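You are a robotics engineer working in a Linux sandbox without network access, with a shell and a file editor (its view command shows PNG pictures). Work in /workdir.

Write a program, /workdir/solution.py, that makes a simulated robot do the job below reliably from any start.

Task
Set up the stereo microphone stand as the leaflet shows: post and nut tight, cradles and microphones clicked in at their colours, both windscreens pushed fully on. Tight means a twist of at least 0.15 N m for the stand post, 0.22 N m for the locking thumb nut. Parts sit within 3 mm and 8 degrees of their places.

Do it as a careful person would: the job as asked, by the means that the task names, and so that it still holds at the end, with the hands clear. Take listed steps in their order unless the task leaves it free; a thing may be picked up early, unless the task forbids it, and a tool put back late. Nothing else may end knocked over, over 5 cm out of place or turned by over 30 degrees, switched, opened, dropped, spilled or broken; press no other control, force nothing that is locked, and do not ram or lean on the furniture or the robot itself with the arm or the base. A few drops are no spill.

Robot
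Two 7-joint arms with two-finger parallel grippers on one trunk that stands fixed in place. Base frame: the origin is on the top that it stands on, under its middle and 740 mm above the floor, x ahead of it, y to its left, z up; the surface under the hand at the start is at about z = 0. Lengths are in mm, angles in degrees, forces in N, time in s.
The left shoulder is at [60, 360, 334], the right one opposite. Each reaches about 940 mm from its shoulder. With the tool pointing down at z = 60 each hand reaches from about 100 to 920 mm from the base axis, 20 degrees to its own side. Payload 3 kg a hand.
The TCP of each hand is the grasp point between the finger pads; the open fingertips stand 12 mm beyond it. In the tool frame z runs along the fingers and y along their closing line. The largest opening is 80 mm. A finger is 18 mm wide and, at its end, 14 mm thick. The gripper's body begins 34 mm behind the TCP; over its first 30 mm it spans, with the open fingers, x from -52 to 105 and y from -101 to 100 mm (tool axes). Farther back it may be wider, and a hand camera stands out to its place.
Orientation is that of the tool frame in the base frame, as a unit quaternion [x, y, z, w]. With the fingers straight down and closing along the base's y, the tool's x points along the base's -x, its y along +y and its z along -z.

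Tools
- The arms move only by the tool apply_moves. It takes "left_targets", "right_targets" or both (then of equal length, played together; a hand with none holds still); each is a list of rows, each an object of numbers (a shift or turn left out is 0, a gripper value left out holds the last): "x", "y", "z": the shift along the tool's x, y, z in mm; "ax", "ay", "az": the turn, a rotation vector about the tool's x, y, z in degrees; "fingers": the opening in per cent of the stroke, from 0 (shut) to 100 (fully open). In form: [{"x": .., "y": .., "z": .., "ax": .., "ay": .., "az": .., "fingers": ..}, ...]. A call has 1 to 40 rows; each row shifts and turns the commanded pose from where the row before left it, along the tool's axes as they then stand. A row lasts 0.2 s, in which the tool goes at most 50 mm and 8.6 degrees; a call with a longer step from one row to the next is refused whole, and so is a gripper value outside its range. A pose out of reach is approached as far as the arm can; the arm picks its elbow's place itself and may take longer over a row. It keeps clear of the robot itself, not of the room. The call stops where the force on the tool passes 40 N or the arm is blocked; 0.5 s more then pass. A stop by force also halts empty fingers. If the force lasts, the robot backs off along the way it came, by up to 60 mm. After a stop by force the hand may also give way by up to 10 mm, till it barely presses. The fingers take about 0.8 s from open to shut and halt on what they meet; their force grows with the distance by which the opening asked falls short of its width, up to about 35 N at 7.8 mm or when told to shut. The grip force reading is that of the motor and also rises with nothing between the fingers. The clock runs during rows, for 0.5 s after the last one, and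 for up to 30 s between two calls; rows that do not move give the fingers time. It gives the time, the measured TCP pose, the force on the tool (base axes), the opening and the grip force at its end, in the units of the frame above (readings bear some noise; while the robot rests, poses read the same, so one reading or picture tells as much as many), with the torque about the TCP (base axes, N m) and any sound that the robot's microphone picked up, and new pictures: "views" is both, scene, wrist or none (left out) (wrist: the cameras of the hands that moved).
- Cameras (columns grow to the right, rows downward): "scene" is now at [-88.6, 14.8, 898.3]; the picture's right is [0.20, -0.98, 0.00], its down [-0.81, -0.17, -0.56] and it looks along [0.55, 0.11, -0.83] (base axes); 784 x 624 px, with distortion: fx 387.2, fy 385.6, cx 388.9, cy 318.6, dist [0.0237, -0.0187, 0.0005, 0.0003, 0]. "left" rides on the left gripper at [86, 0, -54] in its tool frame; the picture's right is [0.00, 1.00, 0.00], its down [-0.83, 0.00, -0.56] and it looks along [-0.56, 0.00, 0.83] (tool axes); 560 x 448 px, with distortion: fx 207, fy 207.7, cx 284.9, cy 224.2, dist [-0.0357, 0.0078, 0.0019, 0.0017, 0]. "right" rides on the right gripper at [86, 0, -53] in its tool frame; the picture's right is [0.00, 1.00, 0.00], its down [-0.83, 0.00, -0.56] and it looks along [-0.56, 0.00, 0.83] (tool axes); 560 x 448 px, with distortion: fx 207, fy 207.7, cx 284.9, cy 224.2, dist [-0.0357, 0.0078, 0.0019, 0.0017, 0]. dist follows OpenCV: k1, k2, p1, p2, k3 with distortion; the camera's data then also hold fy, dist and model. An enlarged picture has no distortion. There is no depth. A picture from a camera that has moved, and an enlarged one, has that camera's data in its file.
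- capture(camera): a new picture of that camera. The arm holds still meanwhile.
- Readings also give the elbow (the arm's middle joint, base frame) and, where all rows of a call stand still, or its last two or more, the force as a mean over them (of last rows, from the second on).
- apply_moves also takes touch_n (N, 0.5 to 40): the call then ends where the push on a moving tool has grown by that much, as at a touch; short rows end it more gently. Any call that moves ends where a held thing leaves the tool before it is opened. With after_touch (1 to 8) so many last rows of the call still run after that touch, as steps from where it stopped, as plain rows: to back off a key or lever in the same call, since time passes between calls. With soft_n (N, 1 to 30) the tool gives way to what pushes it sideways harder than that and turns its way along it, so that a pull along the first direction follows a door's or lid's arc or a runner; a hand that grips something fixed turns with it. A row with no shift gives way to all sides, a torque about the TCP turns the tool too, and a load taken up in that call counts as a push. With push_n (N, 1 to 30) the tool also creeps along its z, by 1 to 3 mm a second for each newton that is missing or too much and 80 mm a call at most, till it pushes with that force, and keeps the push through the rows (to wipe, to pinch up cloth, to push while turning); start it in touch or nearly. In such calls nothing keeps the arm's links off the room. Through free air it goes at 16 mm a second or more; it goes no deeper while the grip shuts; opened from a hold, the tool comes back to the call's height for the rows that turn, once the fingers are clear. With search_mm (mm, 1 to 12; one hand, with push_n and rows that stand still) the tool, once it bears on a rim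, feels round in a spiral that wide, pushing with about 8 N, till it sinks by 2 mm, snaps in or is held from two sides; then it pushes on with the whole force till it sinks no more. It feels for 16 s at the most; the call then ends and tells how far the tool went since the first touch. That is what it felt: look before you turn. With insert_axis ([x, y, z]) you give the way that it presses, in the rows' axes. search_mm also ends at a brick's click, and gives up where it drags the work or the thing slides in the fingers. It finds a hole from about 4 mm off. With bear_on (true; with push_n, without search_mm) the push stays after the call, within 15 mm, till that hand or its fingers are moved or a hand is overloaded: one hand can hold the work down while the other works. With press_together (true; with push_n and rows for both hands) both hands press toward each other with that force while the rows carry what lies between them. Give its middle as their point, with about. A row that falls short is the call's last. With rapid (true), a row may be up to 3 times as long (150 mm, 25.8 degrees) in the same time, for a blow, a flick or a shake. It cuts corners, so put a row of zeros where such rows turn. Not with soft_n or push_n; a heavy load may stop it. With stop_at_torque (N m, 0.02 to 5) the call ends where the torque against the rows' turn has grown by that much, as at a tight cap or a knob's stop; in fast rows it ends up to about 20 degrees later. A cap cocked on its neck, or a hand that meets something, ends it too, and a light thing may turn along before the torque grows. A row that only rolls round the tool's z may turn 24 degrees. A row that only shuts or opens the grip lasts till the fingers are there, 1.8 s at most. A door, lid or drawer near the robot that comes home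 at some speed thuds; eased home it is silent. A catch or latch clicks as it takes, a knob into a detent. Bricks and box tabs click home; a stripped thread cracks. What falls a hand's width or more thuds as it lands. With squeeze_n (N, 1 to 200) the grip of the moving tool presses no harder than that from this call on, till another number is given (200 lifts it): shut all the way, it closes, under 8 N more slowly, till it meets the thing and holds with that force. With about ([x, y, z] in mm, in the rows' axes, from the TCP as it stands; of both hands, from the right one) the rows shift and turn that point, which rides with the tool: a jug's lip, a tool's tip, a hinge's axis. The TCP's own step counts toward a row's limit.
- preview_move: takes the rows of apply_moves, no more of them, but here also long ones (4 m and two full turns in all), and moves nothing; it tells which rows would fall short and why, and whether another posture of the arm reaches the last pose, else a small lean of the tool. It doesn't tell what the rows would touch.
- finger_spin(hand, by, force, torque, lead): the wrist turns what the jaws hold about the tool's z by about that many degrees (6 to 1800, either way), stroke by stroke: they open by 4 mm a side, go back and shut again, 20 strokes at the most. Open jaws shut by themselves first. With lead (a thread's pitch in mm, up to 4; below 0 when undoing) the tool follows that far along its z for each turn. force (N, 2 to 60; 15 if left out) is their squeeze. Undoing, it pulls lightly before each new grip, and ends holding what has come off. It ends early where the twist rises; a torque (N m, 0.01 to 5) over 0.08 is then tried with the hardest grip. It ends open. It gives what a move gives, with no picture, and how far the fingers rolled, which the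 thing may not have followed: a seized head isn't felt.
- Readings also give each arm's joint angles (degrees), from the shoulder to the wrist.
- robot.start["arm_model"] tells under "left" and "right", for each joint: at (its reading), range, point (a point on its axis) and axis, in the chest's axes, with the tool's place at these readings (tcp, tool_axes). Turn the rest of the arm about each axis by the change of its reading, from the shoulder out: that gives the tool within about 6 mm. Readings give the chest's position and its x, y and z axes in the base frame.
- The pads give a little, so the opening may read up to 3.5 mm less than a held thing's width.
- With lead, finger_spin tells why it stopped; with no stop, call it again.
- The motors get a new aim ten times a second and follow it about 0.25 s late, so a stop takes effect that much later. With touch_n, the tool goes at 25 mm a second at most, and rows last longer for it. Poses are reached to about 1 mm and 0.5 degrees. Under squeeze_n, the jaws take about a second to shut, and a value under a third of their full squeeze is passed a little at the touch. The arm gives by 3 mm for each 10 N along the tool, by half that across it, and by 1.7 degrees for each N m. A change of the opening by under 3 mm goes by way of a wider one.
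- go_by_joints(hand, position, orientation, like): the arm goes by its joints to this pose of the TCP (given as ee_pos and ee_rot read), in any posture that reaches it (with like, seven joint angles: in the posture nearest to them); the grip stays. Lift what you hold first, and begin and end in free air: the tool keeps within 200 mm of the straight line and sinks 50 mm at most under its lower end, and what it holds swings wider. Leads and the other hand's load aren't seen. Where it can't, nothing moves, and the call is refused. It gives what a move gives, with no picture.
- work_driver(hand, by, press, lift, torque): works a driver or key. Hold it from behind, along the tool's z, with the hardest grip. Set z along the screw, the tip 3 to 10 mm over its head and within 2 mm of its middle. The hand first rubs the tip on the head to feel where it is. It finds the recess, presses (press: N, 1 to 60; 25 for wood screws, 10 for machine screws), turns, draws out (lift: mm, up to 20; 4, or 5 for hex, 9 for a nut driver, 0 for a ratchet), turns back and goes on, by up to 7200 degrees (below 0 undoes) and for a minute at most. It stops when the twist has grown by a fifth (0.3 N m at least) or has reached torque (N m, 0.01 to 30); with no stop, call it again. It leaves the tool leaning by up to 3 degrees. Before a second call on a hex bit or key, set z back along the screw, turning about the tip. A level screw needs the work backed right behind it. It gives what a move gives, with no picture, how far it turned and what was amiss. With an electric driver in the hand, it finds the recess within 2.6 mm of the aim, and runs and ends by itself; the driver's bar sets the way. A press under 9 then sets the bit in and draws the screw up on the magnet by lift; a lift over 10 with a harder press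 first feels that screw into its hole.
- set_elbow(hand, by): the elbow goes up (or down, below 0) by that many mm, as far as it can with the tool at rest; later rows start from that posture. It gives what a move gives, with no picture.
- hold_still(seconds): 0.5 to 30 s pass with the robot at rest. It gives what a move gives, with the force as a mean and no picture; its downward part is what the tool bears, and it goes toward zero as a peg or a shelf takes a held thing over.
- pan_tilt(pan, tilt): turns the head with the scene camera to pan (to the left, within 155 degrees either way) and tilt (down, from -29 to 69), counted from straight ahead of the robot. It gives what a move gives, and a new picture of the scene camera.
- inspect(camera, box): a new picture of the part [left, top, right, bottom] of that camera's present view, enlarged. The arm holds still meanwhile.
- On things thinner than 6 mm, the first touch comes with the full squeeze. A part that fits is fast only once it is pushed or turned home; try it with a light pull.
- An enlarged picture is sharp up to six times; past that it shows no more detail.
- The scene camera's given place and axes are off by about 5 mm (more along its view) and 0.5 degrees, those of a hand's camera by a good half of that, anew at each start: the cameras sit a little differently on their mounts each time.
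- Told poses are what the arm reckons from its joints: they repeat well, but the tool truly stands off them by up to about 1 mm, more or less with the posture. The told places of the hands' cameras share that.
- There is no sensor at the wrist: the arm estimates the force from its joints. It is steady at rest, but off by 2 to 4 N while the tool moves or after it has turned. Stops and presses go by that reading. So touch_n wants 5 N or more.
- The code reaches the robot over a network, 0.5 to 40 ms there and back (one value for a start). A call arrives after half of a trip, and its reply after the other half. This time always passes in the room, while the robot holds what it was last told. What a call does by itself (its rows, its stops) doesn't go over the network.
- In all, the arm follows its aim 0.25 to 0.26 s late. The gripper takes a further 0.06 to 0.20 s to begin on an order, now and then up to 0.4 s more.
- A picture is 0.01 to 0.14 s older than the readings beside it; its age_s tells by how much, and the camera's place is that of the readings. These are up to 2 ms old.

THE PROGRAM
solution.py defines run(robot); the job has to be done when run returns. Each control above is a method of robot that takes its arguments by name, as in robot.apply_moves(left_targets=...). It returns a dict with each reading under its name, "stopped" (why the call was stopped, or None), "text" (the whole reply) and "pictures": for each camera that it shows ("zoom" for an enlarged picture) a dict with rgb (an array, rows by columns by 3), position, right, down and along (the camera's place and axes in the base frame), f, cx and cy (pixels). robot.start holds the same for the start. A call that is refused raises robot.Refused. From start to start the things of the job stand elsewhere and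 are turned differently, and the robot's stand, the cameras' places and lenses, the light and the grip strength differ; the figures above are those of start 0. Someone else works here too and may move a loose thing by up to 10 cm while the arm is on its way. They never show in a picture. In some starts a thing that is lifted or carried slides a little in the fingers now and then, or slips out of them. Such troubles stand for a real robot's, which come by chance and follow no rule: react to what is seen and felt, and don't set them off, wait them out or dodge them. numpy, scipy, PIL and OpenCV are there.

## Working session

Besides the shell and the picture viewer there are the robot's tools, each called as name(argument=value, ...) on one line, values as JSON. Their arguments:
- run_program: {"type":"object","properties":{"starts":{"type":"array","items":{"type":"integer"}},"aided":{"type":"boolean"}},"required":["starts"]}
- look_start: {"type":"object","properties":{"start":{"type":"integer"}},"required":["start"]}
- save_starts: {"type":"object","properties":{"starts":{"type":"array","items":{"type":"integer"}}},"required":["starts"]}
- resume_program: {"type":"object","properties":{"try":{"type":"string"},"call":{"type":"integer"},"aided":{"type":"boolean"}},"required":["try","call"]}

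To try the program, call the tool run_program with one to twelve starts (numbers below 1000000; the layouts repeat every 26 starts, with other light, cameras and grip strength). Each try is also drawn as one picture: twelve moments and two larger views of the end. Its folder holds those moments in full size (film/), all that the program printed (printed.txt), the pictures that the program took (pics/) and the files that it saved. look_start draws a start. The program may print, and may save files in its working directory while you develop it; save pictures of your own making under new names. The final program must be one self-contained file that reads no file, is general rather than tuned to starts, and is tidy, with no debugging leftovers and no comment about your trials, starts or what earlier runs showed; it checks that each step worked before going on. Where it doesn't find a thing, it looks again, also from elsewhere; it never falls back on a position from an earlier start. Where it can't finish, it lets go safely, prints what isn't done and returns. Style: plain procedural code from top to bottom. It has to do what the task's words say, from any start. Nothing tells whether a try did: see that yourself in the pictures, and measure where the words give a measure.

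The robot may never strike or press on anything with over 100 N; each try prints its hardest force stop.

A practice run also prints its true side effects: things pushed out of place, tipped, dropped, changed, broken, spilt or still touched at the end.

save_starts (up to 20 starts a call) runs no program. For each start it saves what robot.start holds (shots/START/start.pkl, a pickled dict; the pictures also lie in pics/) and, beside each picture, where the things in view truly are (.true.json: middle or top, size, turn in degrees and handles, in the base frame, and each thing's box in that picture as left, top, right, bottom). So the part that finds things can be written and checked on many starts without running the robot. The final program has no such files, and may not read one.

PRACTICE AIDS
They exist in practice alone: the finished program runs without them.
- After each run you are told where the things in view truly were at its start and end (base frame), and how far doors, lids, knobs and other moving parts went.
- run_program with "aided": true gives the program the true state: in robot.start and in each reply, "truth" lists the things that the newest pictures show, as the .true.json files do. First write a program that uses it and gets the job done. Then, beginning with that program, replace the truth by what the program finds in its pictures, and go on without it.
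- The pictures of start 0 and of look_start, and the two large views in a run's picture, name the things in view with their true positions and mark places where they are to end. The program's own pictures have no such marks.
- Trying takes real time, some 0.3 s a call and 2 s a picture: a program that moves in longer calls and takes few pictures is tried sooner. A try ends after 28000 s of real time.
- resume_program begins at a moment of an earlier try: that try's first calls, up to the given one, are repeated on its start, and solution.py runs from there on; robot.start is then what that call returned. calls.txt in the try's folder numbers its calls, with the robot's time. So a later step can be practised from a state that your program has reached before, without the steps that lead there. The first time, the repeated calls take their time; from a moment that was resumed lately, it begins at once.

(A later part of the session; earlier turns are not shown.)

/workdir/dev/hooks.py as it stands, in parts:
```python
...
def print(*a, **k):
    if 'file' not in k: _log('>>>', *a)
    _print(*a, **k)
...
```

```bash
cd /workdir; cat src/70_handling.py
```

```text
# ------------------------------------------------------------ handling parts

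def seat_of(job, name):
    base, seat, _ = SEATS[name]
    return job.place[base] @ seat


def rested(job, name, T):
    """T stood upright and on the ground, where it nearly is so."""
    pivot = frame(middle(SHAPES[name], T))
    if angle(T[:3, 2], UP) < 3.5:
        T = pivot @ swing(T[:3, 2], UP) @ inv(pivot) @ T
        drop = ground(job, T[None, :3, 3])[0] - T[2, 3]
        T = raised(T, drop) if abs(drop) < 2.5 else T
    return T


def look_down_on(job, hand, name):
    """Measure a loose part and its neighbours from above."""
    overlook(job, hand, middle(SHAPES[name], job.place[name]))
    view = zoom(job, hand, outline(job, name), 55)
    T = find_again(job, [view], name, 18)
    if T is None:
        job.misses[name].append(middle(SHAPES[name], job.place.pop(name)))
        raise Setback(f'the {name} is not where it was')
    job.place[name] = T
    for other in set(job.place) - set(job.stand) - {name}:
        if share_in_view(view, SHAPES[other], job.place[other]) > 0.3:
            T, met = refit([view], SHAPES[other], job.place[other], (4, 4, 0.2, 0, 0, 1),
                           (6, 5, 4, 3, 2, 1))
            if met > 0.4:
                job.place[other] = T
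    return view


def close_on(job, hand, T, across):
    """Come in along the fingers to T, and shut them on something of this width."""
    try:
        glide(job, hand, T @ frame((0, 0, -4)), pace=5, touch_n=12)
        settle(job, hand, T)
        opening = width(job, hand)
        set_fingers(job, hand, 0)
        if not -3.5 < width(job, hand) - across < 1.5:
            set_fingers(job, hand, opening)
            raise Setback('the fingers did not close on the part alone')
    except Setback:
        job.bad_grips.append(T)
        glide(job, hand, T @ frame((0, 0, -50)), pace=20)
        raise


def pick_up(job, hand, name):
    """Take a loose part by a grip that lets the hand put it on its seat."""
    shape = SHAPES[name]
    views = [look_down_on(job, hand, name)]
    job.place[name] = rested(job, name, job.place[name])
    for looked_twice in (False, True):
        _, T, opening, across = plan_grip(job, hand, name, seat_of(job, name))
        if T is None:
            raise Setback(f'the {hand} hand has no room to take the {name}')
        hover = T @ frame((0, 0, -55))
        if norm(untwist(inv(job.aim[hand]) @ hover)) > 12:
            travel(job, hand, hover, opening=opening, rest=2)
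        else:
            glide(job, hand, hover, opening=opening)
        if not looked_twice:
            views.append(zoom(job, hand, outline(job, name), 10))
            sure, found = polish(views, shape, job.place[name])
            if max(sure, polish(views[1:], shape, found)[0]) < 0.4:
                raise Setback(f'the {name} has moved')
            job.place[name] = rested(job, name, found)
    close_on(job, hand, T, across)
    job.held[hand] = (name, inv(job.place.pop(name)) @ tool(job, hand))
    glide(job, hand, raised(hover, 10), pace=20)


def find_close_up(views, shape, T, axes, reach, give):
    """Find a part near T in close pictures; reach and give are shifts and turns in `axes`."""
    local = inv(axes) @ T
    turns = lattice(*[spread(r, 3) for r in reach[3:]])
    shifts = lattice(*[spread(r, 1) for r in reach[:3]]) @ axes[:3, :3].T
    frames = [axes @ twist(np.r_[0, 0, 0, t]) @ local for t in turns]
    scores = np.array([sum(edge_scores(v, shape, F, shifts, 1) for v in views) for F in frames])
    far = frame(shifts[scores.max(0).argmax()]) @ frames[scores.max(1).argmax()]
    near, met = refit(views, shape, T, give, (1.5, 1, 0.7, 0.5, 0.4), axes)
    far, far_met = refit(views, shape, far, give, (1.5, 1, 0.7, 0.5, 0.4), axes)
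    return (far, far_met) if far_met > met + 0.08 else (near, met)


def look_in_hand(job, hand):
    """Measure how the held part sits between the fingers."""
    name, grip = job.held[hand]
    shape, T = SHAPES[name], tool(job, hand)
    P = carry(inv(grip), shape['cloud'])
    P = P[(P[:, 2] > -16) & (np.abs(P[:, 0]) < 65)]
    view = zoom(job, hand, carry(T, P), 9, colours=False)
    found, met = find_close_up([view], shape, T @ inv(grip), T, (9, 0, 9, 0, 21, 0),
                               (2, 1, 2, 0.3, 3, 1))
    if met < 0.35:
        raise Setback(f'the {name} is not seen in the fingers')
    job.held[hand] = (name, inv(found) @ T)


def close_views(job, hand, points, T):
    """Two pictures of these points, with the tool to either side of T."""
    stations = [T @ frame((0, y, 0)) for y in (-28, 28)]
    lift = headroom(job, hand, stations)
    travel(job, hand, raised(stations[0], lift), rest=2)
    views = [zoom(job, hand, points, 8, colours=False)]
    glide(job, hand, raised(stations[1], lift), pace=25, rest=2)
    return views + [zoom(job, hand, points, 8, colours=False)]


def locate(job, views, name, about):
    """The frame of a part of the stand, as close pictures around a point show it."""
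    give = np.array(FREEDOM[name.split()[-1]])
    T, met = find_close_up(views, SHAPES[name], job.place[name], frame(about), 3 * give, give)
    if met < 0.3:
        job.misses[name].append(about)
        raise Setback(f'the {name} is not seen in its place')
    job.misses[name].clear()
    return T


def measure(job, hand, name, about, station):
    """Measure a part of the stand around a point; if it has moved, all of the stand has."""
    P = outline(job, name)
    P = P[norm(P - about, axis=1) < (45 if name in ('bar', 'foot', 'post') else 110)]
    T = locate(job, close_views(job, hand, P[P[:, 2] > BOARD_TOP + 22], station), name, about)
    move = untwist(frame(-about) @ T @ inv(job.place[name]) @ frame(about)) * (1, 1, 0, 0, 0, 1)
    if norm(move) > 2:
        move_stand(job, frame(about) @ twist(move) @ frame(-about))
    job.place[name] = T


def line_up(job, hand, name):
    """Measure the held part and its seat; gives the tool frame that seats the part."""
    base, _, slide = SEATS[name]
    goal, grip = seat_of(job, name), job.held[hand][1]
    T = easiest(job, hand, name, raised(goal, 2), grip, [width(job, hand)], obstacles(job))[1]
    if T is None:
        raise Setback(f'the {name} cannot be put on as it is held')
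    spin = inv(raised(goal, 2)) @ T @ inv(grip)
    above = raised(T, slide + 22)
    if 'windscreen' in name:
        above = frame(-25 * goal[:3, 2]) @ above
    measure(job, hand, base, carry(goal, slide * UP) if name in THREADS else goal[:3, 3], above)
    look_in_hand(job, hand)
    T = seat_of(job, name) @ spin @ job.held[hand][1]
    if gap(np.vstack([finger_boxes(width(job, hand)), HAND_BOXES]), raised(T, 1),
           obstacles(job)) == 0:
        raise Setback(f'the {name} has slid too far in the fingers')
    return T


def feed(job, hand, T, start, end, lag=2.0):
    """Lower the tool in short steps between two heights over T, till something holds it up.

    Gives the height that it got to."""
    for height in np.linspace(start, end, int((start - end) / 3) + 2)[1:]:
        play(job, hand, way(job.aim[hand], raised(T, height), 1.6), rest=1)
        reached = tool(job, hand)[2, 3] - T[2, 3]
        if reached - height > lag:
            break
    return reached


def slide_on(job, hand, name, stop, push):
    """Slide the held part down till it is `stop` mm short of its seat, and lean on it a little."""
    slide = SEATS[name][2]
    for nudges in (((0, 0), (0.8, 0), (-0.8, 0)), ((0, 0), (0, 0.8), (0, -0.8))):
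        seat = line_up(job, hand, name)
        glide(job, hand, raised(seat, slide + 12), pace=20)
        for nudge in nudges:
            T = frame(carry(turn('z', yaw_of(seat)), nudge + (0,))) @ seat
            settle(job, hand, raised(T, slide + 2))
            if feed(job, hand, T, slide + 2, stop - push) < stop + 1.8:
                join_stand(job, hand, name)
                return
            play(job, hand, way(job.aim[hand], raised(T, slide + 5), 4))
        glide(job, hand, raised(seat, slide + 22), pace=20)
    raise Setback(f'the {name} does not go on')


def let_go(job, hand):
    """Open the fingers a little and draw them out."""
    set_fingers(job, hand, width(job, hand) + 12)
    back_away(job, hand)


def leave(job, hand):
    """Note that the held part now rests where it is."""
    name, grip = job.held.pop(hand)
    job.place[name] = tool(job, hand) @ inv(grip)


def join_stand(job, hand, name):
    leave(job, hand)
    job.place[name] = frame(job.place[name][:3, 3], seat_of(job, name)[:3, :3])
    job.stand.append(name)


def take_hold(job, hand, name, T, across):
    """Measure a part of the stand afresh, and shut the fingers on it at about T."""
    grip = inv(job.place[name]) @ T
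    set_fingers(job, hand, across + 20)
    measure(job, hand, name, T[:3, 3], raised(T, 50))
    T = job.place[name] @ grip
    glide(job, hand, raised(T, 45))
    close_on(job, hand, T, across)


def back_away(job, hand):
    glide(job, hand, job.aim[hand] @ frame((0, 0, -48)), pace=15)


def lean_on(job, hand, T, force):
    """Lower the fingers from just above T till they push down with this force."""
    settle(job, hand, raised(T, 3.5))
    idle = feel(job, hand, raised(T, 2.5))[2]
    for height in np.arange(1.0, -7.0, -0.6):
        if feel(job, hand, raised(T, height))[2] - idle > force:
            return
    raise Setback('the fingers met nothing to press on')


def free_spot(job, hand):
    """The roomiest spot of the board that is handy for this arm."""
    spots = carry(job.board, lattice(spread(100, 20), spread(330, 20), 0))
    slabs = carry(job.board, lattice(spread(160, 10), spread(400, 10), 0))
    cloud = np.vstack([obstacles(job)[::5], slabs[ground(job, slabs) > BOARD_TOP]])
    room = norm(spots[:, None, :2] - cloud[:, :2], axis=2).min(1)
    reach = np.array([norm(from_shoulder(job, hand, spot)) for spot in spots])
    return spots[(np.minimum(room, 100) - np.abs(reach - 520) / 10).argmax()]


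def put_aside(job, hand):
    """Set what the hand holds down on a free spot of the board, the best way up that it can."""
    name, grip = job.held[hand]
    shape, spot, cloud = SHAPES[name], free_spot(job, hand), obstacles(job)
    options = []
    for rank, up in enumerate(shape['ups'] + [-grip[:3, 2]]):
        for yaw in range(0, 360, 30):
            R = turn('z', yaw) @ swing(up, UP)
            low = np.r_[middle(shape, R)[:2], carry(R, shape['cloud'])[:, 2].min()]
            cost, T = easiest(job, hand, name, frame(spot - low) @ R, grip,
                              [width(job, hand) + 12], cloud)
            options.append((cost + 20 * rank, T))
    T = min(options, key=lambda option: option[0])[1]
    T = downward(spot + 14 * UP, heading(job, hand, spot)) if T is None else T
    travel(job, hand, raised(T, 25))
    feed(job, hand, T, 25, -4)
    leave(job, hand)
    let_go(job, hand)
```

```bash
cd /workdir; cat src/80_steps.py; cat dev/hooks.py
```

```text
# ------------------------------------------------------- the leaflet's steps

def above(job, hand, name):
    """A tool frame from which the hand's camera has a close view of a part of the stand."""
    P = outline(job, name)
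    point = np.r_[middle(SHAPES[name], job.place[name])[:2], P[:, 2].max() + 40]
    near = norm(job.aim[hand][:3, 3] - point) < 120
    return downward(point, yaw_of(job.aim[hand]) if near else heading(job, hand, point))


def confirm(job, hand, name):
    """Look whether a part that was let go sits in its place."""
    base = SEATS[name][0]
    station = above(job, hand, name)
    if name.endswith(('microphone', 'windscreen')):
        views = close_views(job, hand, np.vstack([outline(job, name), outline(job, base)]), station)
        for part in (base, name):
            job.place[part] = locate(job, views, part, middle(SHAPES[part], job.place[part]))
    else:
        measure(job, hand, name, station[:3, 3] - 55 * UP, station)
    off = inv(seat_of(job, name)) @ job.place[name]
    if norm(off[:3, 3]) > 2.5 or angle(off[:3, 2], UP) > 5:
        if name not in THREADS and 'windscreen' not in name:
            unseat(job, name)
        raise Setback(f'the {name} sits {norm(off[:3, 3]):.1f} mm off its place')


def spin(job, hand, by, torque):
    """Turn what is between the fingers clockwise; tells whether it held this torque."""
    reply = call(job, 'finger_spin', hand=hand, by=by, force=20, torque=torque, lead=PITCH)
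    job.aim[hand] = tool(job, hand)
    return 'rose to the torque' in reply['text']


def tighten(job, hand, tight):
    """Run a thread down, then give it a firm last twist."""
    for _ in range(3):
        if spin(job, hand, 900, 1.1 * tight):
            if spin(job, hand, 25, 1.35 * tight) or spin(job, hand, 25, 1.1 * tight):
                return True
    return False


def screw_on(job, hand, name):
    tight, length = THREADS[name]
    _, across, in_line = SHAPES[name]['grips'][0]
    if hand in job.held:
        slide_on(job, hand, name, length, 1.5)
    point, T = (job.place[name] @ in_line)[:3, 3], tool(job, hand)
    if norm((T[:3, 3] - point) * (1, 1, 0.5)) > 2 or angle(T[:3, 2], -UP) > 2.5:
        let_go(job, hand)
        take_hold(job, hand, name, downward(point, heading(job, hand, point)), across)
    job.place[name] = seat_of(job, name)
    firm = tighten(job, hand, tight)
    back_away(job, hand)
    confirm(job, hand, name)
    if not firm:
        raise Setback(f'the {name} does not get tight')


def lay_on(job, hand, name):
    if hand in job.held:
        slide_on(job, hand, name, 0, 0.8)
        let_go(job, hand)
    confirm(job, hand, name)


def clicked(job):
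    return bool(job.sounds) and job.sounds[-1] != 'pop'


def press_home(job, hand, name, opening):
    """Press on top of a part with the fingertips; tells whether its clip took."""
    T = raised(above(job, hand, name), -28)
    glide(job, hand, raised(T, 20), pace=20, opening=opening, rest=2)
    for force in (6, 11):
        lean_on(job, hand, T, force)
        play(job, hand, way(job.aim[hand], raised(T, 5), 3))
        if clicked(job):
            break
    glide(job, hand, raised(T, 25), pace=15, opening=50)
    return clicked(job)


def click_cradle(job, hand, name):
    job.sounds.clear()
    if hand in job.held:
        slide_on(job, hand, name, 0, 2.5)
        let_go(job, hand)
    confirm(job, hand, name)
    if not clicked(job) and not press_home(job, hand, name, 12):
        unseat(job, name)
        raise Setback(f'the {name} does not click in')


def turn_round(job, hand, name):
    """Draw a cradle off its peg and click it on again the other way round."""
    _, across, grip = SHAPES[name]['grips'][-1]
    ways = [job.place[name] @ turn('z', a) @ grip for a in (0, 180)]
    take_hold(job, hand, name, min(ways, key=lambda T: wrist_angle(job, hand, T)), across)
    unseat(job, name)
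    T = tool(job, hand)
    job.held[hand] = (name, inv(job.place.pop(name)) @ T)
    play(job, hand, way(job.aim[hand], raised(T, 14), 1.0))
    glide(job, hand, raised(T, 35), pace=15)
    T = raised(T, 35) @ turn('z', 180)
    glide(job, hand, T, swivel=swivel_to(job, hand, T))
    click_cradle(job, hand, name)
    job.done.add(name)


def click_microphone(job, hand, name):
    """A cradle's clip takes the microphone one way round only, though its ends look alike."""
    for _ in range(3):
        job.sounds.clear()
        if hand in job.held:
            slide_on(job, hand, name, 0.5, 0)
            let_go(job, hand)
        confirm(job, hand, name)
        if press_home(job, hand, name, 0):
            return
        unseat(job, name)
        pick_up(job, hand, name)
        park(job, hand)
        turn_round(job, OTHER[hand], SEATS[name][0])
        park(job, OTHER[hand])
    raise Setback(f'the {name} does not click in')


def hold_down(job, hand, name):
    """Keep a microphone in its clip with the shut fingertips, slanting in over its tail."""
    T = job.place[name]
    T = (downward(carry(T, (0, 0, -3)) + 10 * UP, bearing(T[:3, 2])) @ turn('y', -50)
         @ frame((-9, 0, -12)))
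    waiting = raised(T @ frame((0, 0, -90)), 30)
    set_fingers(job, hand, 0)
    swing_arm(job, hand, waiting, [10, 0, 10, 130, 80, 60, -140])
    job.retreat[hand] = [raised(T, 12), waiting]
    glide(job, hand, raised(T, 12), pace=25)
    lean_on(job, hand, T, 7)


def withdraw(job, hand):
    """Take a hand out of close quarters by the way that was noted for it."""
    for T in job.retreat.pop(hand, []):
        glide(job, hand, frame(T[:3, 3], job.aim[hand][:3, :3]), pace=12)


def ease_along(job, hand, T, axis, stops, give_way):
    """Step toward T along the axis, through these distances from it, till something resists.

    Gives the distance that is left."""
    settle(job, hand, frame((stops[0] + 2.5) * axis) @ T)
    idle = np.mean([feel(job, hand, frame((stops[0] + d) * axis) @ T) for d in (1.5, 1, 0.5)], 0)
    for stop in stops:
        force = feel(job, hand, frame(stop * axis) @ T) - idle
        sideways = force - (force @ axis) * axis
        if force @ axis > 3:
            break
        if give_way and stop < stops[0] - 2 and norm(sideways) > 1.5:
            T = frame(0.3 * unit(sideways)) @ T
    return axis @ (tool(job, hand) - T)[:3, 3]


def slip_over(job, hand, name):
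    """Ease the held windscreen onto the microphone's head, far enough for it to stay there."""
    microphone, _, slide = SEATS[name]
    T = line_up(job, hand, name)
    seat, axis = T @ inv(job.held[hand][1]), job.place[microphone][:3, 2]
    glide(job, hand, frame((slide + 12) * axis + 50 * UP) @ T, pace=25)
    glide(job, hand, frame((slide + 12) * axis) @ T, pace=20)
    job.retreat[hand] = [job.aim[hand]]
    hold_down(job, OTHER[hand], microphone)
    stops = slide - np.r_[np.arange(-1, 3, 0.5), np.arange(3, 21, 1.5)]
    for up, side in ((0, 0), (1, 0), (-1, 0), (0, 1), (0, -1), (2, 0), (-2, 0)):
        look_in_hand(job, hand)
        T = frame(0.9 * (up * UP + side * np.cross(UP, axis))) @ seat @ job.held[hand][1]
        if ease_along(job, hand, T, axis, stops, True) < slide - 12:
            join_stand(job, hand, name)
            set_fingers(job, hand, width(job, hand) + 12)
            return
        play(job, hand, way(job.aim[hand], frame((slide + 5) * axis) @ T, 2))
    raise Setback(f'the {name} does not go on')


def push_home(job, hand, name):
    """Push a windscreen on till it bottoms, with the side of the fingertips."""
    microphone, helper = SEATS[name][0], OTHER[hand]
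    seat = seat_of(job, name)
    axis = seat[:3, 2]
    T = downward(carry(seat, 57 * UP) + 3 * UP, bearing(-axis))
    behind = frame(30 * axis) @ T
    if helper not in job.retreat:
        travel(job, hand, raised(behind, 60))
        hold_down(job, helper, microphone)
    glide(job, hand, behind, pace=15)
    job.retreat[hand] = [behind, raised(behind, 60)]
    set_fingers(job, hand, 0)
    stops = np.r_[np.arange(23, 1, -3), np.arange(1.5, -3, -0.5)]
    job.place[name] = frame(ease_along(job, hand, T, axis, stops, False) * axis) @ seat
    withdraw(job, hand)
    withdraw(job, helper)
    park(job, helper)
    set_fingers(job, hand, STROKE)


def push_windscreen(job, hand, name):
    microphone = SEATS[name][0]
    try:
        if hand in job.held:
            slip_over(job, hand, name)
        else:
            measure(job, hand, microphone, job.place[microphone][:3, 3], above(job, hand, name))
        push_home(job, hand, name)
        confirm(job, hand, name)
    finally:
        if not clicked(job):
            job.done.discard(microphone)


def try_threads(job):
    """Twist the nut once more, which tries the post as well, after all the pushing on the bar."""
    hand = nearest_hand(job, job.place['nut'][:3, 3])
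    _, across, in_line = SHAPES['nut']['grips'][0]
    survey(job, 'nut')
    T = downward((job.place['nut'] @ in_line)[:3, 3] + 2 * UP, bearing(job.place['bar'][:, 0]) + 12)
    take_hold(job, hand, 'nut', T, across)
    firm = spin(job, hand, 25, 1.1 * THREADS['nut'][0])
    back_away(job, hand)
    if not firm:
        raise Setback('the nut did not hold its twist')


STEPS = [(screw_on, ['post']), (lay_on, ['ring']), (lay_on, ['bar']), (screw_on, ['nut']),
         (click_cradle, ['red cradle', 'white cradle']),
         (click_microphone, ['red microphone', 'white microphone']),
         (push_windscreen, ['first windscreen', 'second windscreen'])]


def fit_part(job, fitting, name):
    survey(job, name)
    hand = 'right' if 'windscreen' in name else nearest_hand(job, job.place[name][:3, 3])
    if name not in job.stand:
        pick_up(job, hand, name)
    fitting(job, hand, name)
    job.done.add(name)
    print(f'The {name} is on.')


def clear_hands(job):
    """Leave both hands empty, open and aside."""
    for hand in ('right', 'left'):
        withdraw(job, hand)
    for hand in sorted(SIDE, key=lambda hand: hand in job.held):
        if hand in job.held and width(job, hand) < 6:
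            del job.held[hand]
        if hand in job.held:
            put_aside(job, hand)
        park(job, hand)
        set_fingers(job, hand, STROKE)


def attempt(job, action, *arguments):
    """Do something; after a setback, say so and make the hands free. Tells whether it worked."""
    try:
        action(job, *arguments)
        return True
    except Setback as setback:
        print(f'Setback: {setback}.')
    for _ in range(3):
        try:
            clear_hands(job)
            break
        except Setback as setback:
            print(f'Setback: {setback}.')
    return False


def assemble(job):
    """Go through the steps in order, and stop at one that cannot be done; gives what is left."""
    tries = dict.fromkeys(SEATS, 0)
    ready = any(attempt(job, get_ready) for _ in range(4))
    while ready and len(job.done) < len(SEATS):
        fitting, names = next(step for step in STEPS if not job.done.issuperset(step[1]))
        name = min((name for name in names if name not in job.done), key=tries.get)
        tries[name] += 1
        if tries[name] > 6:
            break
        attempt(job, fit_part, fitting, name)
    left = [name for name in SEATS if name not in job.done]
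    if not left and not any(attempt(job, try_threads) for _ in range(3)):
        left = ['last check that post and nut are tight']
    return left


def new_job(robot):
    """All that is known of the robot and of the things."""
    lenses = {camera: told_view(picture) for camera, picture in robot.start['pictures'].items()}
    job = SimpleNamespace(
        robot=robot, readings=dict(robot.start), sounds=[], lens=lenses, tone={},
        fix={camera: np.eye(4) for camera in lenses},
        offset={camera: np.zeros(3) for camera in lenses},
        board=None, bar_rest=None, place={}, stand=[], done=set(), held={}, retreat={},
        bad_grips=[], misses={name: [] for name in SHAPES})
    job.aim = {hand: tool(job, hand) for hand in SIDE}
    job.mount = {hand: inv(job.aim[hand]) @ lenses[hand]['C'] for hand in SIDE}
    return job


def run(robot):
    job = new_job(robot)
    left = assemble(job)
    attempt(job, clear_hands)
    print('Not done: ' + ', '.join(left) + '.' if left else 'The stand is set up.')


# ======== DEV HOOKS
import time as _time, pickle as _pickle, json as _json, os as _os, traceback as _tb
np.set_printoptions(suppress=True, linewidth=200, precision=2)
_D = dict(n=0, clock=0.0, truth={}, pic=0, t0=_time.time(), job=None)
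_OPT = _json.load(open('/workdir/dev/opt.json'))
def _log(*a):
    with open('log.txt', 'a') as f: print(f"[{_D['n']} {_D['clock']:.0f}s]", *a, file=f)
def _p(T):
    if T is None: return 'None'
    return f"{T[:3,3].round(1)} z{T[:3,2].round(2)} xb{bearing(T[:3,0]):.1f}"
def _name(shape):
    return next((n for n, s in SHAPES.items() if s is shape), '?')
def _draw(tag, views, shape, T, T0=None):
    ims = []
    for v in views:
        im = v['rgb'][:, :, ::-1].copy()
        for X, col in ((T0, (0, 0, 255)), (T, (0, 255, 0))):
            if X is not None:
                P, _ = edges_seen(v, shape, X, v['C'])
                for q in project(v, carry(X, P)):
                    cv2.circle(im, tuple(np.round(q * 16).astype(int).tolist()), 16, col, -1, cv2.LINE_AA, 4)
        ims.append(im)
    H = max(i.shape[0] for i in ims)
    cv2.imwrite(f"fit_{_D['n']:04d}_{tag.replace(' ', '_')}.jpg", np.hstack([np.pad(i, ((0, H - i.shape[0]), (0, 0), (0, 0))) for i in ims]), [1, 90])
def _wrap(name, after=None, before=None):
    f = globals()[name]
    def g(*a, **k):
        s = before(*a, **k) if before else None
        t = _time.process_time()
        r = f(*a, **k)
        _D['dt'] = _time.process_time() - t; _D['s'] = s
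        try:
            if after: after(r, *a, **k)
        except Exception as e: _log('HOOK', name, repr(e))
        return r
    globals()[name] = g
def _a_call(r, job, control, **k):
    _D['n'] += 1; _D['clock'] = r.get('clock', _D['clock'])
    for t in r.get('truth', []) or []: _D['truth'][t['name']] = t
    extra = [l for l in r['text'].split('\n') if l and not l.startswith(('clock', 'left_', 'right_', 'chest', 'head pan', 'left joints', 'right joints'))]
    if extra and control not in ('inspect', 'capture', 'pan_tilt'): _log('  !', control, extra)
    with open('trace.txt', 'a') as f:
        for h in SIDE:
            if h + '_targets' in k or k.get('hand') == h:
                R = job.readings
                print(_D['n'], f"{_D['clock']:.1f}", control[:6], h[0], np.array(R[h + '_ee_pos']), f"yaw {yaw_of(tool(job, h)):.1f} lean {angle(tool(job, h)[:3, 2], -UP):.1f}", 'F', np.array(R[h + '_contact_force']), 'w', R[h + '_gripper_width'], R[h + '_grasp_force'], 'j', np.array(R[h + '_joint angles']).round(), 'e', np.array(R[h + '_elbow']).round(), file=f)
_wrap('call', _a_call)
def _a_near(r, view, shape, T, reach):
    if norm(view['C'][:3, 3] - T[:3, 3]) < 600 or r[0] < 0.65:
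        _log('  near', _name(shape), f'{r[0]:.2f}', _p(r[1]), 'moved', (middle(shape, r[1]) - middle(shape, T)).round(1))
        _draw('near ' + _name(shape), [view], shape, r[1])
_wrap('find_near', _a_near)
_wrap('find_anywhere', lambda r, view, shape, up, spots: _D.setdefault('any', []).extend(round(float(s), 2) for s, T in r))
def _a_afresh(r, job, views, name):
    _log('  afresh', name, _p(r), sorted(_D.pop('any', []))[::-1][:5], f"{_D['dt']:.1f}s")
_wrap('find_afresh', _a_afresh)
def _a_close(r, views, shape, T, axes, reach, give):
    _log('  close', _name(shape), len(views), f'{r[1]:.2f}', _p(r[0]), 'd', untwist(inv(axes) @ r[0] @ inv(T) @ axes).round(1), f"{_D['dt']:.1f}s")
    _draw('close ' + _name(shape), views, shape, r[0])
    if _OPT.get('dump'): _pickle.dump(([{k: x for k, x in v.items() if isinstance(k, str) and k != 'screens'} | dict(screens=[(_name(s) if _name(s) != '?' else s, b) for s, b in v['screens']]) for v in views], _name(shape), T, axes, reach, give), open(f"close_{_D['n']:04d}.pkl", 'wb'))
_wrap('find_close_up', _a_close)
_wrap('find_bench', lambda r, job: _log('bench', _p(job.board), 'caddy', _p(job.place['caddy']), job.tone))
_wrap('calibrate', lambda r, job, hand: _log('calibrate', hand, r, untwist(job.fix[hand])))
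_wrap('get_ready', lambda r, job: _log('ready', job.offset, untwist(job.fix['scene'])))
_wrap('plan_grip', lambda r, job, hand, name, goal: _log('  plan', name, hand, f'{r[0]:.1f}', _p(r[1]), r[2:], f"{_D['dt']:.1f}s"))
_wrap('close_on', lambda r, job, hand, T, across: _log('  closed', width(job, hand), untwist(inv(T) @ tool(job, hand)), job.readings[hand + '_contact_force']))
_wrap('feed', lambda r, job, hand, T, start, end, **k: _log('  feed', start, end, f'-> {r:.1f}', _p(T), job.readings[hand + '_contact_force']))
_wrap('lean_on', lambda r, job, hand, T, force: _log('  lean', force, (tool(job, hand) - T)[:3, 3], job.readings[hand + '_contact_force']))
_wrap('ease_along', lambda r, job, hand, T, axis, *a: _log('  eased', f'{r:.1f}', (tool(job, hand) - T)[:3, 3] - r * axis, job.readings[hand + '_contact_force']))
_wrap('confirm', lambda r, job, hand, name: _log('  CONFIRM', name, (inv(seat_of(job, name)) @ job.place[name])[:3, 3]))
_wrap('move_stand', lambda r, job, move: _log('  move_stand', _p(job.place['foot'])))
def _yaws(job, camera='scene'):
    if 'truth' in job.robot.start:
        r = call(job, 'capture', camera=camera)
        old = _D.setdefault('old', []); new = [t for t in r.get('truth', []) if 'yaw' in t and 'tilt' in t and not any(o['name'] == t['name'] and norm(np.subtract(o['centre'], t['centre'])) < 1.8 and abs(wrap(o['yaw'] - t['yaw'])) < 2.5 for o in old[-60:])]
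        _log('  TRUE', ' '.join(f"{t['name'].split()[-1][:4]}{np.array(t['centre']).astype(int).tolist()}/{t['yaw']:.0f}/{t['tilt']}".replace(' ', '') for t in new)); old += new
_wrap('spin', lambda r, job, hand, by, torque: _yaws(job, hand) if r or by < 100 else 0)
_wrap('head_views', lambda r, job: _yaws(job))
_wrap('follow_stand', lambda r, job: _log('  STAND MOVED', _p(job.place['foot'])) if norm(_D['s'] - job.place['foot']) > 0 else 0, lambda job: job.place['foot'])
def _b_fit(job, fitting, name):
    _log('=====', name, f"real {_time.time() - _D['t0']:.0f}")
    _pickle.dump({k: v for k, v in vars(job).items() if k != 'robot'} | dict(arm_model=job.robot.start['arm_model'], lens={c: {k: x for k, x in v.items() if isinstance(k, str)} for c, v in job.lens.items()}), open(f"job_{_D['n']:04d}.pkl", 'wb'))
_wrap('fit_part', before=_b_fit)
_print = print
def print(*a, **k):
    if 'file' not in k: _log('>>>', *a)
    _print(*a, **k)
_run = run
def run(robot):
    if robot.start['clock'] > 0:
        state = _pickle.load(open(_OPT['resume'], 'rb'))
        _D['n'] = int(_OPT['resume'][-8:-4])
        robot.start['arm_model'] = state.pop('arm_model')
        if 'done' not in state: state.update(done=set(state['stand'][1:]), misses={name: [] for name in SHAPES})
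        globals()['new_job'] = lambda robot: SimpleNamespace(robot=robot, **state)
        globals()['get_ready'] = lambda job: None
    try:
        _run(robot)
    except Exception:
        _log(_tb.format_exc()); _print('CRASH', _tb.format_exc()[-120:])
    _print('calls', _D['n'], 'clock', _D['clock'], 'real', round(_time.time() - _D['t0']), 'cpu', round(_time.process_time()))
def _true(job, *names):
    r = call(job, 'capture', camera='scene')
    _log('TRUE', [(t['name'], t['centre'], t['yaw'], t['tilt']) for t in r.get('truth', []) if any(n in t['name'] for n in names)])
```

```bash
cd /workdir; cp -r src bak/src_028; cat dev/ftrace.py; ls runs | tail -12; grep -n -E "eased|CONFIRM.*wind|>>> Setback" runs/028_start55/log.txt | tail -30; python3 dev/ftrace.py 028_start55 500 539 r
```

```text
import sys,re,numpy as np
run,a,b,h=sys.argv[1],int(sys.argv[2]),int(sys.argv[3]),sys.argv[4]
R=None;o=[]
for l in open(f'/workdir/runs/{run}/trace.txt'):
    w=l.split()
    if a<=int(w[0])<=b and w[3]==h:
        p,F=[np.array(x.split(),float) for x in re.findall(r'\[(.*?)\]',l)[:2]]; y=np.radians(float(l.split('yaw')[1].split()[0]))
        if R is None: R=np.array([[np.cos(y),np.sin(y),0],[-np.sin(y),np.cos(y),0],[0,0,1]]); p0,F0=p,F
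        o.append(w[0]+':'+','.join(f'{v:.1f}' for v in R@(p-p0))+' F'+','.join(f'{v:.1f}' for v in R@(F-F0)))
print(' | '.join(o))
023_start0
024_start0
025_start0
026_start0
028_start53
028_start54
028_start55
028_start56
028_start57
028_start58
028_start59
028_start60
136:[328 642s] >>> Setback: the red microphone cannot be put on as it is held.
181:[522 895s]   eased 13.2 [-0.26  0.13 -0.22] [0.8, -3.4, 0.3]
182:[539 918s]   eased 8.4 [ 0.31 -0.15  0.64] [-2.3, -4.0, 0.9]
185:[549 932s] >>> Setback: the first windscreen sits 9.2 mm off its place.
190:[560 944s] >>> Setback: the second windscreen is not where it was.
196:[603 1011s]   eased 2.3 [ 0.33 -0.16  0.64] [-1.3, -4.4, 2.5]
199:[613 1025s] >>> Setback: the first windscreen sits 4.5 mm off its place.
203:[623 1035s] >>> Setback: the second windscreen is not where it was.
209:[673 1108s]   eased -0.5 [ 0.19 -0.09  0.53] [-1.7, -2.3, 1.0]
212:[683 1122s]   CONFIRM first windscreen [-0.33 -0.08  0.4 ]
218:[713 1178s] >>> Setback: the second windscreen is not where it was.
232:[793 1307s]   eased 27.9 [-0.04  0.02 -0.24] [-5.3, -3.9, 0.8]
234:[823 1346s]   eased 13.2 [-0.19  0.09 -0.95] [-1.1, 0.0, -0.5]
235:[835 1363s]   eased 11.5 [ 0.31 -0.14  0.13] [-3.7, -1.7, 1.2]
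238:[845 1378s] >>> Setback: the second windscreen sits 12.6 mm off its place.
243:[882 1430s]   eased 8.8 [ 0.04 -0.02  0.21] [-2.8, -5.2, -0.4]
246:[892 1444s] >>> Setback: the second windscreen sits 9.8 mm off its place.
251:[934 1501s]   eased 5.6 [ 0.14 -0.06  0.19] [-5.0, -3.2, 1.8]
254:[944 1516s] >>> Setback: the second windscreen sits 6.6 mm off its place.
500:0.0,0.0,0.0 F0.0,0.0,0.0 | 501:1.1,0.4,-0.1 F-1.1,-0.3,1.1 | 502:1.3,0.4,-0.1 F-1.3,-0.5,1.8 | 503:1.7,0.5,0.1 F-0.8,-0.2,1.6 | 504:2.6,0.2,0.2 F0.8,-0.4,1.5 | 505:2.7,0.2,0.2 F1.0,-0.7,1.8 | 506:3.4,0.4,0.4 F-0.3,-0.6,1.3 | 507:3.4,0.4,0.5 F0.3,0.0,0.8 | 508:4.7,0.1,0.5 F0.8,0.8,0.8 | 509:4.7,0.1,0.5 F1.1,0.8,0.9 | 510:5.7,0.4,0.4 F-1.3,-0.1,0.9 | 511:5.8,0.4,0.4 F-0.9,0.3,0.7 | 512:6.9,0.3,-0.1 F-1.1,0.2,0.1 | 513:8.7,0.3,-0.4 F1.2,-0.8,-0.3 | 514:10.2,0.1,-0.1 F0.8,-0.0,0.5 | 515:11.9,-0.0,-0.3 F1.1,1.3,-0.5 | 516:12.6,0.4,-0.2 F-0.1,0.5,-1.9 | 517:14.6,0.0,-0.3 F-0.2,0.4,-0.8 | 518:15.8,0.3,-0.2 F-0.8,-0.2,0.4 | 519:16.9,0.6,-0.5 F-1.4,-1.2,0.3 | 520:18.6,0.6,-0.4 F1.1,1.0,1.8 | 521:19.7,0.8,-0.6 F-1.1,-1.6,0.5 | 522:21.5,0.7,-0.5 F-1.3,-3.3,0.7 | 523:21.5,0.8,-0.4 F0.4,-0.8,0.9 | 524:-27.2,0.2,-0.9 F2.5,0.2,0.1 | 525:-27.4,0.4,-0.8 F2.1,0.6,0.5 | 526:-22.8,-0.6,-0.8 F0.9,0.3,1.7 | 527:-22.4,0.3,-0.8 F1.9,-0.4,1.2 | 528:-22.6,0.1,-0.7 F-0.1,-0.7,-0.2 | 529:-22.5,-0.0,-1.8 F0.5,-0.3,0.6 | 530:-22.5,-0.0,-1.7 F0.5,-0.6,0.3 | 531:-21.6,0.2,-1.7 F0.8,0.9,-0.1 | 532:-20.8,0.8,-1.7 F0.0,0.6,0.1 | 533:-20.2,-0.2,-1.8 F-0.5,-0.3,0.5 | 534:-20.2,-0.2,-1.8 F-0.6,-0.5,0.0 | 535:-16.7,0.4,-1.4 F0.8,-0.2,-0.3 | 536:-14.0,0.0,-1.2 F0.9,-0.2,1.4 | 537:-11.2,0.3,-0.9 F-0.4,0.1,0.8 | 538:-7.8,-0.0,-0.8 F-0.2,0.1,0.3 | 539:-5.2,-0.2,-0.8 F-3.2,-0.8,1.3
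```

```bash
cd /workdir; for a in "55 585 603" "55 655 673" "55 870 882" "55 918 934" "60 450 463" "54 563 578" "54 660 677" "57 434 457"; do set -- $a; echo "== $a"; python3 dev/ftrace.py 028_start$1 $2 $3 r | tr '|' '\n' | tail -11 | sed 's/^ *[0-9]*://' | awk '{split($1,p,",");split(substr($2,2),f,","); printf "%s:%s(%s,%s) ", p[1],f[1],f[2],f[3]}'; echo; done; grep -H -E "eased|CONFIRM.*wind|Setback.*wind" runs/028_start{53,54,56,57,58,59,60}/log.txt | sed 's/runs.028_start//; s/.log.txt//' | cut -c1-110
```

```text
== 55 585 603
5.4:0.1(0.7,-0.4) 5.4:0.9(0.2,-0.5) 6.7:1.7(0.2,-0.8) 6.6:1.5(0.5,-0.8) 9.8:1.5(-0.1,0.5) 12.5:0.0(0.7,0.0) 15.5:-0.2(0.1,0.5) 18.7:0.1(-0.6,0.1) 21.3:0.6(0.1,0.4) 24.5:-1.9(0.3,1.4) 27.4:-3.4(-1.5,2.0) 
== 55 655 673
11.3:-0.9(0.5,0.2) 13.7:-1.3(-0.7,1.1) 16.5:-0.7(-0.2,-0.2) 19.2:-1.1(-1.0,-1.3) 22.9:0.4(-0.5,-0.2) 22.9:0.4(-0.1,-0.9) 23.9:-0.4(-0.1,-0.1) 23.9:-0.6(-0.1,0.2) 24.9:-0.5(-0.2,0.2) 24.9:-0.3(-0.4,-0.5) 25.5:-2.7(-0.2,0.7) 
== 55 870 882
0.0:0.0(-0.1,0.0) 5.3:1.8(-0.5,-0.6) 6.1:2.9(-0.9,-1.3) 6.1:2.9(-1.1,-0.9) 7.5:1.5(-0.5,-1.7) 7.5:1.8(-0.4,-1.7) 10.9:1.0(-0.4,-1.4) 13.8:2.1(0.2,-1.8) 16.7:1.6(-0.1,-2.5) 19.9:1.8(1.6,-1.7) 22.1:-3.0(-1.1,-1.0) 
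== 55 918 934
3.9:-1.4(0.4,0.3) 5.2:-1.9(1.3,-1.7) 5.2:-1.5(1.1,-1.8) 6.2:-1.0(-0.6,-0.6) 6.6:-0.1(-0.7,0.3) 9.2:-1.4(-1.2,1.3) 12.7:-2.5(0.6,0.3) 15.4:-0.5(-0.1,-0.2) 18.8:-0.6(0.6,-0.6) 21.6:-2.4(-0.7,0.6) 24.1:-5.2(2.0,2.5) 
== 60 450 463
-44.9:-0.7(-0.4,1.1) -44.2:-0.5(0.0,0.7) -43.6:0.1(-0.4,0.6) -43.1:-0.1(-1.0,0.4) -43.1:-0.0(-1.1,0.4) -42.0:-0.1(-1.4,0.9) -39.4:-0.6(-0.9,0.1) -36.2:0.0(-0.6,-0.4) -32.9:-0.9(-0.7,-0.4) -29.8:-2.0(-0.8,-0.6) -27.1:-3.3(-1.6,1.4) 
== 54 563 578
-45.4:-0.1(-0.9,0.7) -43.8:-1.4(-1.1,0.5) -43.8:-1.2(-1.1,0.8) -42.9:-0.6(-1.6,0.5) -42.4:-0.7(-1.2,1.0) -39.0:-0.7(-1.3,1.5) -36.5:-0.5(-0.7,1.7) -33.4:-0.5(-0.6,1.3) -30.6:-1.5(-0.6,1.4) -27.3:-2.4(-2.1,2.2) -24.2:-4.4(-1.6,2.1) 
== 54 660 677
-43.5:-0.6(0.6,1.0) -42.6:-0.8(0.3,0.9) -41.9:-1.0(0.7,0.2) -41.9:-0.8(0.9,0.5) -40.6:-0.4(1.2,0.6) -37.7:-1.3(1.0,0.3) -34.7:-1.7(1.3,-0.2) -31.3:-0.9(1.7,-0.1) -28.2:-3.0(1.6,0.6) -26.1:-3.6(1.8,1.5) -24.6:-6.8(2.8,2.5) 
== 57 434 457
-24.4:-1.1(1.3,0.9) -21.9:-2.7(1.6,3.4) -20.9:-1.8(1.5,3.6) -20.5:-2.6(1.6,4.5) -20.0:-2.6(1.1,4.4) -19.6:-2.2(1.8,4.0) -19.3:-3.0(1.6,3.8) -18.8:-2.7(1.4,3.9) -18.1:-2.7(2.0,3.1) -17.5:-3.0(2.1,2.9) -17.0:-2.6(2.4,2.5) 
54:[562 964s]   eased 12.8 [ 0.51 -0.36 -0.19] [-3.0, 4.6, 0.9]
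54:[578 986s]   eased 4.6 [ 0.38 -0.26  0.82] [-4.1, 0.1, 2.9]
54:[588 1001s] >>> Setback: the first windscreen sits 6.1 mm off its place.
54:[659 1094s]   eased 14.0 [ 0.49 -0.35  0.15] [-2.5, 2.7, 0.9]
54:[677 1118s]   eased 7.0 [-0.45  0.32  0.06] [-5.8, -1.1, 3.5]
54:[687 1133s] >>> Setback: the second windscreen sits 8.3 mm off its place.
54:[745 1208s]   eased -2.1 [ 0.28 -0.2  -0.08] [-2.2, -1.0, 2.5]
54:[755 1222s]   CONFIRM first windscreen [0.18 0.22 0.63]
54:[793 1273s]   eased 5.4 [-0.37  0.27  0.  ] [-3.0, 0.8, 1.7]
54:[803 1288s] >>> Setback: the second windscreen sits 6.5 mm off its place.
54:[853 1354s]   eased -1.1 [-0.11  0.08 -0.16] [-4.3, 0.3, 2.3]
54:[863 1368s]   CONFIRM second windscreen [-0.82 -0.09 -0.11]
57:[433 785s]   eased 13.3 [ 0.55 -0.25  0.54] [0.1, 2.0, 1.2]
57:[457 818s]   eased -1.3 [ 0.34 -0.15  0.59] [-3.4, 0.8, 3.1]
57:[467 833s]   CONFIRM first windscreen [-0.31 -0.19  0.45]
57:[531 918s]   eased 13.2 [-0.46  0.2  -0.29] [-0.6, -0.4, 0.6]
57:[556 952s]   eased -0.7 [-0.36  0.16  0.44] [-3.1, -5.8, 4.0]
57:[566 967s]   CONFIRM second windscreen [-0.77  0.29 -0.29]
60:[449 790s]   eased 13.2 [ 0.26 -0.16  0.65] [0.2, 0.9, -0.1]
60:[463 809s]   eased 8.3 [ 0.05 -0.03  0.16] [0.2, -2.7, 1.1]
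60:[473 823s] >>> Setback: the first windscreen sits 8.3 mm off its place.
60:[543 914s]   eased 12.8 [ 0.18 -0.11  0.04] [3.1, 1.0, 1.0]
60:[559 936s]   eased 8.9 [ 0.11 -0.07 -0.1 ] [1.0, -2.2, 0.5]
60:[569 950s] >>> Setback: the second windscreen sits 10.5 mm off its place.
60:[611 1008s]   eased 2.6 [ 0.24 -0.16  0.59] [2.8, -2.8, 1.4]
60:[621 1022s] >>> Setback: the first windscreen sits 4.2 mm off its place.
60:[671 1088s]   eased -0.5 [ 0.16 -0.1   0.06] [1.2, -2.4, 1.5]
60:[681 1103s]   CONFIRM second windscreen [-0.67 -0.09 -0.38]
60:[729 1165s]   eased -1.4 [ 0.33 -0.21  0.02] [2.3, -2.3, 1.7]
60:[739 1179s]   CONFIRM first windscreen [-0.29 -0.08 -0.14]
```

```bash
cd /workdir; cat runs/028_*/log.txt | grep ' ! ' | sed 's/^[^!]*! //' | sed -E 's/-?[0-9]+(\.[0-9]+)?/N/g' | sort | uniq -c | sort -rn | cut -c1-330 | head -20; grep -E "=====|heard|Setback|lean|CONFIRM" runs/028_start58/log.txt | sed -n '9,60p' | cut -c1-130
```

```text
   1162 apply_moves ['stops so far: N, the hardest at N N']
     36 apply_moves ['heard: snap']
     34 finger_spin ['fingers rolled: N', 'strokes: N', 'stopped: the twist at the wrist rose to the torque asked for']
     20 go_by_joints ['stops so far: N, the hardest at N N']
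     19 finger_spin ['fingers rolled: N', 'strokes: N']
     13 apply_moves ['heard: pop']
     10 apply_moves ['heard: snap', 'stops so far: N, the hardest at N N']
      7 apply_moves ['heard: pop', 'stops so far: N, the hardest at N N']
      5 apply_moves ['stops so far: N, the hardest at N N', 'stopped in row N (right hand): the force on the tool passed its limit at N N (the readings are from after the stop); the commanded pose is now the measured one']
      4 apply_moves ['the left forearm leant on something, up to N N']
      4 apply_moves ["stopped in row N (right hand): the force on the tool changed by as much as was asked; the commanded pose now lies on the row's line, as far along as the tool got"]
      1 finger_spin ['stops so far: N, the hardest at N N', 'fingers rolled: N', 'strokes: N', 'stopped: the twist at the wrist rose to the torque asked for']
      1 apply_moves ['stops so far: N, the hardest at N N', "stopped in row N (right hand): the force on the tool changed by as much as was asked; the commanded pose now lies on the row's line, as far along as the tool got"]
[197 480s] ===== red cradle real 1367
[235 525s]   CONFIRM red cradle [0.21 0.03 1.  ]
[244 537s]   ! apply_moves ['heard: snap']
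[248 543s]   lean 6 [ 0.47 -0.5  -1.32] [-1.3, -0.1, 9.4]
[250 545s] ===== white cradle real 1527
[282 582s]   ! apply_moves ['heard: snap']
[288 588s]   CONFIRM white cradle [-0.01  0.44  0.38]
[288 588s] ===== red microphone real 1633
[301 608s] >>> Setback: the right arm stopped: stopped in row 11 (right hand): the force on the tool changed by as much as was ask
[305 619s] ===== white microphone real 1691
[337 652s]   ! apply_moves ['heard: snap']
[342 656s]   CONFIRM white microphone [ 0.4   0.03 -0.48]
[352 670s]   lean 6 [ 0.3   0.3  -0.42] [0.0, -2.1, 5.3]
[354 673s] ===== red microphone real 1813
[367 691s] >>> Setback: the right arm stopped: stopped in row 11 (right hand): the force on the tool changed by as much as was ask
[371 702s] ===== red microphone real 1869
[383 718s] >>> Setback: the right arm stopped: stopped in row 11 (right hand): the force on the tool changed by as much as was ask
[387 728s] ===== red microphone real 1913
[399 744s] >>> Setback: the right arm stopped: stopped in row 11 (right hand): the force on the tool changed by as much as was ask
[403 755s] ===== red microphone real 1963
[417 773s] >>> Setback: the right arm stopped: stopped in row 3 (right hand): the force on the tool passed its limit at 41 N (the 
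[421 783s] ===== red microphone real 2012
[433 799s] >>> Setback: the right arm stopped: stopped in row 11 (right hand): the force on the tool changed by as much as was ask
```

```bash
cd /workdir; cat dev/jl.py dev/off.py dev/mock.py; python3 - <<'E'
import json
t=json.load(open('/workdir/shots/3/pics/000_scene.true.json')) if False else None
import glob
f=glob.glob('/workdir/shots/3/**/*scene*.true.json',recursive=True)[0]
t=json.load(open(f)); print(f); 
t=t if isinstance(t,list) else t.get('things',t)
print([ (x['name']) for x in t])
E
```

```text
exec(open('/workdir/dev/off.py').read())
def load_job(run,n=None):
    fs=sorted(glob.glob(f'/workdir/runs/{run}/job_*.pkl')); f=fs[-1] if n is None else max(f for f in fs if int(f[-8:-4])<=n)
    s=pickle.load(open(f,'rb')); s['robot']=SimpleNamespace(start=dict(arm_model=s.pop('arm_model')))
    return SimpleNamespace(**s)
def jview(job,run,n,cam):
    v=mkview(f'/workdir/runs/{run}/pics/{n:03d}_zoom'); v['C']=frame(job.offset[cam])@v['C']@job.fix[cam]; v['board tone']=job.tone[cam]
    v['screens']=[(SHAPES[k],inv(job.place[k])) for k in job.stand]; return v
import glob,pickle,json,time
for f in sorted(glob.glob('/workdir/src/*.py')): exec(compile(open(f).read(),f,'exec'))
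np.set_printoptions(suppress=True,linewidth=200,precision=2)
def mkview(p):
    if isinstance(p,str):
        q=json.load(open(p+'.json')); q['rgb']=cv2.imread(p+'.png')[:,:,::-1].copy(); p=q
        if 'dist' in p: p['dist']=np.array(p['dist'])
    return told_view(p)
def draw(v,shape,T,C=None,im=None,col=(0,255,0),k=1):
    C=v['C'] if C is None else C
    if im is None: im=cv2.resize(v['rgb'][:,:,::-1].copy(),None,fx=k,fy=k,interpolation=cv2.INTER_CUBIC)
    P,D=edges_seen(v,shape,T,C)
    for q in project(v,carry(T,P),C): cv2.circle(im,tuple(np.round(((q+.5)*k-.5)*16).astype(int)),12,col,-1,cv2.LINE_AA,4)
    return im
def sheet(ims,cols,name='m0.png',sc=1):
    ims=[cv2.resize(i,None,fx=sc,fy=sc,interpolation=cv2.INTER_AREA) for i in ims]
    H=max(x.shape[0] for x in ims);W=max(x.shape[1] for x in ims)
    a=[np.pad(x,((0,H-x.shape[0]),(0,W-x.shape[1]),(0,0))) for x in ims]
    while len(a)%cols: a.append(a[0]*0)
    cv2.imwrite('/workdir/'+name,np.vstack([np.hstack(a[i:i+cols]) for i in range(0,len(a),cols)]))
def load_close(f):
    vs,n,T,axes,reach,give=pickle.load(open(f,'rb'))
    for v in vs: v['screens']=[(SHAPES[s] if isinstance(s,str) else s,b) for s,b in v['screens']]
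    return vs,SHAPES[n],T,axes,reach,give
# smoke test of the control flow with a kinematic mock robot and random failures
import sys,random,traceback
exec(open('dev/off.py').read())
st=pickle.load(open('shots/0/start.pkl','rb'))
PF=float(sys.argv[2]) if len(sys.argv)>2 else 0
random.seed(int(sys.argv[1]))
def bad(k=1): return random.random()<PF*k
state=pickle.load(open('runs/023_start0/job_0067.pkl','rb')); state.pop('arm_model')
HOME=dict(state['place']); HOME['post']=frame((393,-90,14))
class Mock:
    class Refused(Exception): pass
    start=st
    def __init__(s): s.r=dict(state['readings']); s.T={h:frame(s.r[h+'_ee_pos'],Rot.from_quat(s.r[h+'_ee_rot']).as_matrix()) for h in SIDE}; s.n=0
    def reply(s,text='',stopped=None):
        s.n+=1
        for h in SIDE:
            s.r[h+'_ee_pos']=s.T[h][:3,3].tolist(); s.r[h+'_ee_rot']=Rot.from_matrix(s.T[h][:3,:3]).as_quat().tolist()
            s.r[h+'_joint angles']=[0,0,random.choice([0,20]),0,0,0,wrist_angle(job,h,s.T[h])]
        return dict(s.r,text=text,stopped=stopped)
    def apply_moves(s,**k):
        fr={f.name:f for f in traceback.extract_stack()}; text=''
        for h in SIDE:
            for r in k.get(h+'_targets',[]):
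                v=[r.get(a,0) for a in ('x','y','z','ax','ay','az')]; assert norm(v[:3])<=50 and (norm(v[3:])<=8.6 or norm(v[:5])==0 and abs(v[5])<=24),v
                s.T[h]=s.T[h]@twist(v)
                if 'fingers' in r:
                    w=r['fingers']*.8
                    if w==0 and 'close_on' in fr:
                        f=sys._getframe()
                        while f.f_code.co_name!='close_on': f=f.f_back
                        w=f.f_locals['across']-1-10*bad()
                    s.r[h+'_gripper_width']=w
            if h+'_targets' in k:
                assert 1<=len(k[h+'_targets'])<=40
                F=[0,0,0]
                if 'lean_on' in fr and 'feel' in fr and 'idle =' not in fr['lean_on'].line: F=[0,0,12]; text='heard: snap' if random.random()<.5 else ''
                if 'feed' in fr and not bad(): text='heard: snap'
                if 'ease_along' in fr and bad(.5): F=[0,-6,0]; text='heard: pop' if bad() else ''
                s.r[h+'_contact_force']=F
                if bad(.03):
                    if h in job.held and random.random()<.6: s.r[h+'_gripper_width']=0; return s.reply(stopped='the thing has left the fingers')
                    return s.reply(stopped='force')
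        return s.reply(text)
    def go_by_joints(s,hand,position,orientation,like): s.T[hand]=frame(position,Rot.from_quat(orientation).as_matrix()); return s.reply()
    def finger_spin(s,hand,**k): s.r[hand+'_gripper_width']=45; return s.reply('' if bad() else 'rose to the torque')
    def hold_still(s,**k): return s.reply()
    def inspect(s,camera,box): return dict(s.reply(),pictures=dict(zoom=st['pictures'][camera]))
    def pan_tilt(s,**k): return dict(s.reply(),pictures=dict(scene=st['pictures']['scene']))
def find_near(view,shape,T,reach): return (0 if bad(.5) else .9),T
def polish(views,shape,T): return (0 if bad() else .9),T
def refit(views,shape,T,*a,**k): return T,.9
def find_close_up(views,shape,T,*a):
    n=next(n for n in SHAPES if SHAPES[n] is shape)
    if n in job.stand[1:]: T=seat_of(job,n)
    return raised(T,4*bad(.5)),(0 if bad(.5) else .9)
def find_anywhere(view,shape,up,spots): return [] if bad() else [(.9,HOME[next(n for n in SHAPES if SHAPES[n] is shape)])]
def edge_scores(view,shape,T,shifts,*a): return np.ones(len(shifts))
def colour_scores(view,shape,T,shifts): return np.ones(len(shifts))
def get_ready(job): pass
robot=Mock(); job=new_job(robot)
for k in ('readings','lens','tone','fix','offset','board','bar_rest','aim','mount'): setattr(job,k,state[k])
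job.place=dict(HOME); job.stand=['foot']
new_job=lambda robot: job
run(robot); print('calls',robot.n)
/workdir/shots/3/pics/000_scene.true.json
['microphone stand foot', 'damping ring', 'stereo bar', 'foam windscreen', 'foam windscreen', 'stand post', 'locking thumb nut', 'microphone cradle', 'white banded microphone', 'microphone cradle', 'red banded microphone', 'bar rest', 'microphone caddy', 'microphone project board', 'microphone stand leaflet', 'green patch plug']
```

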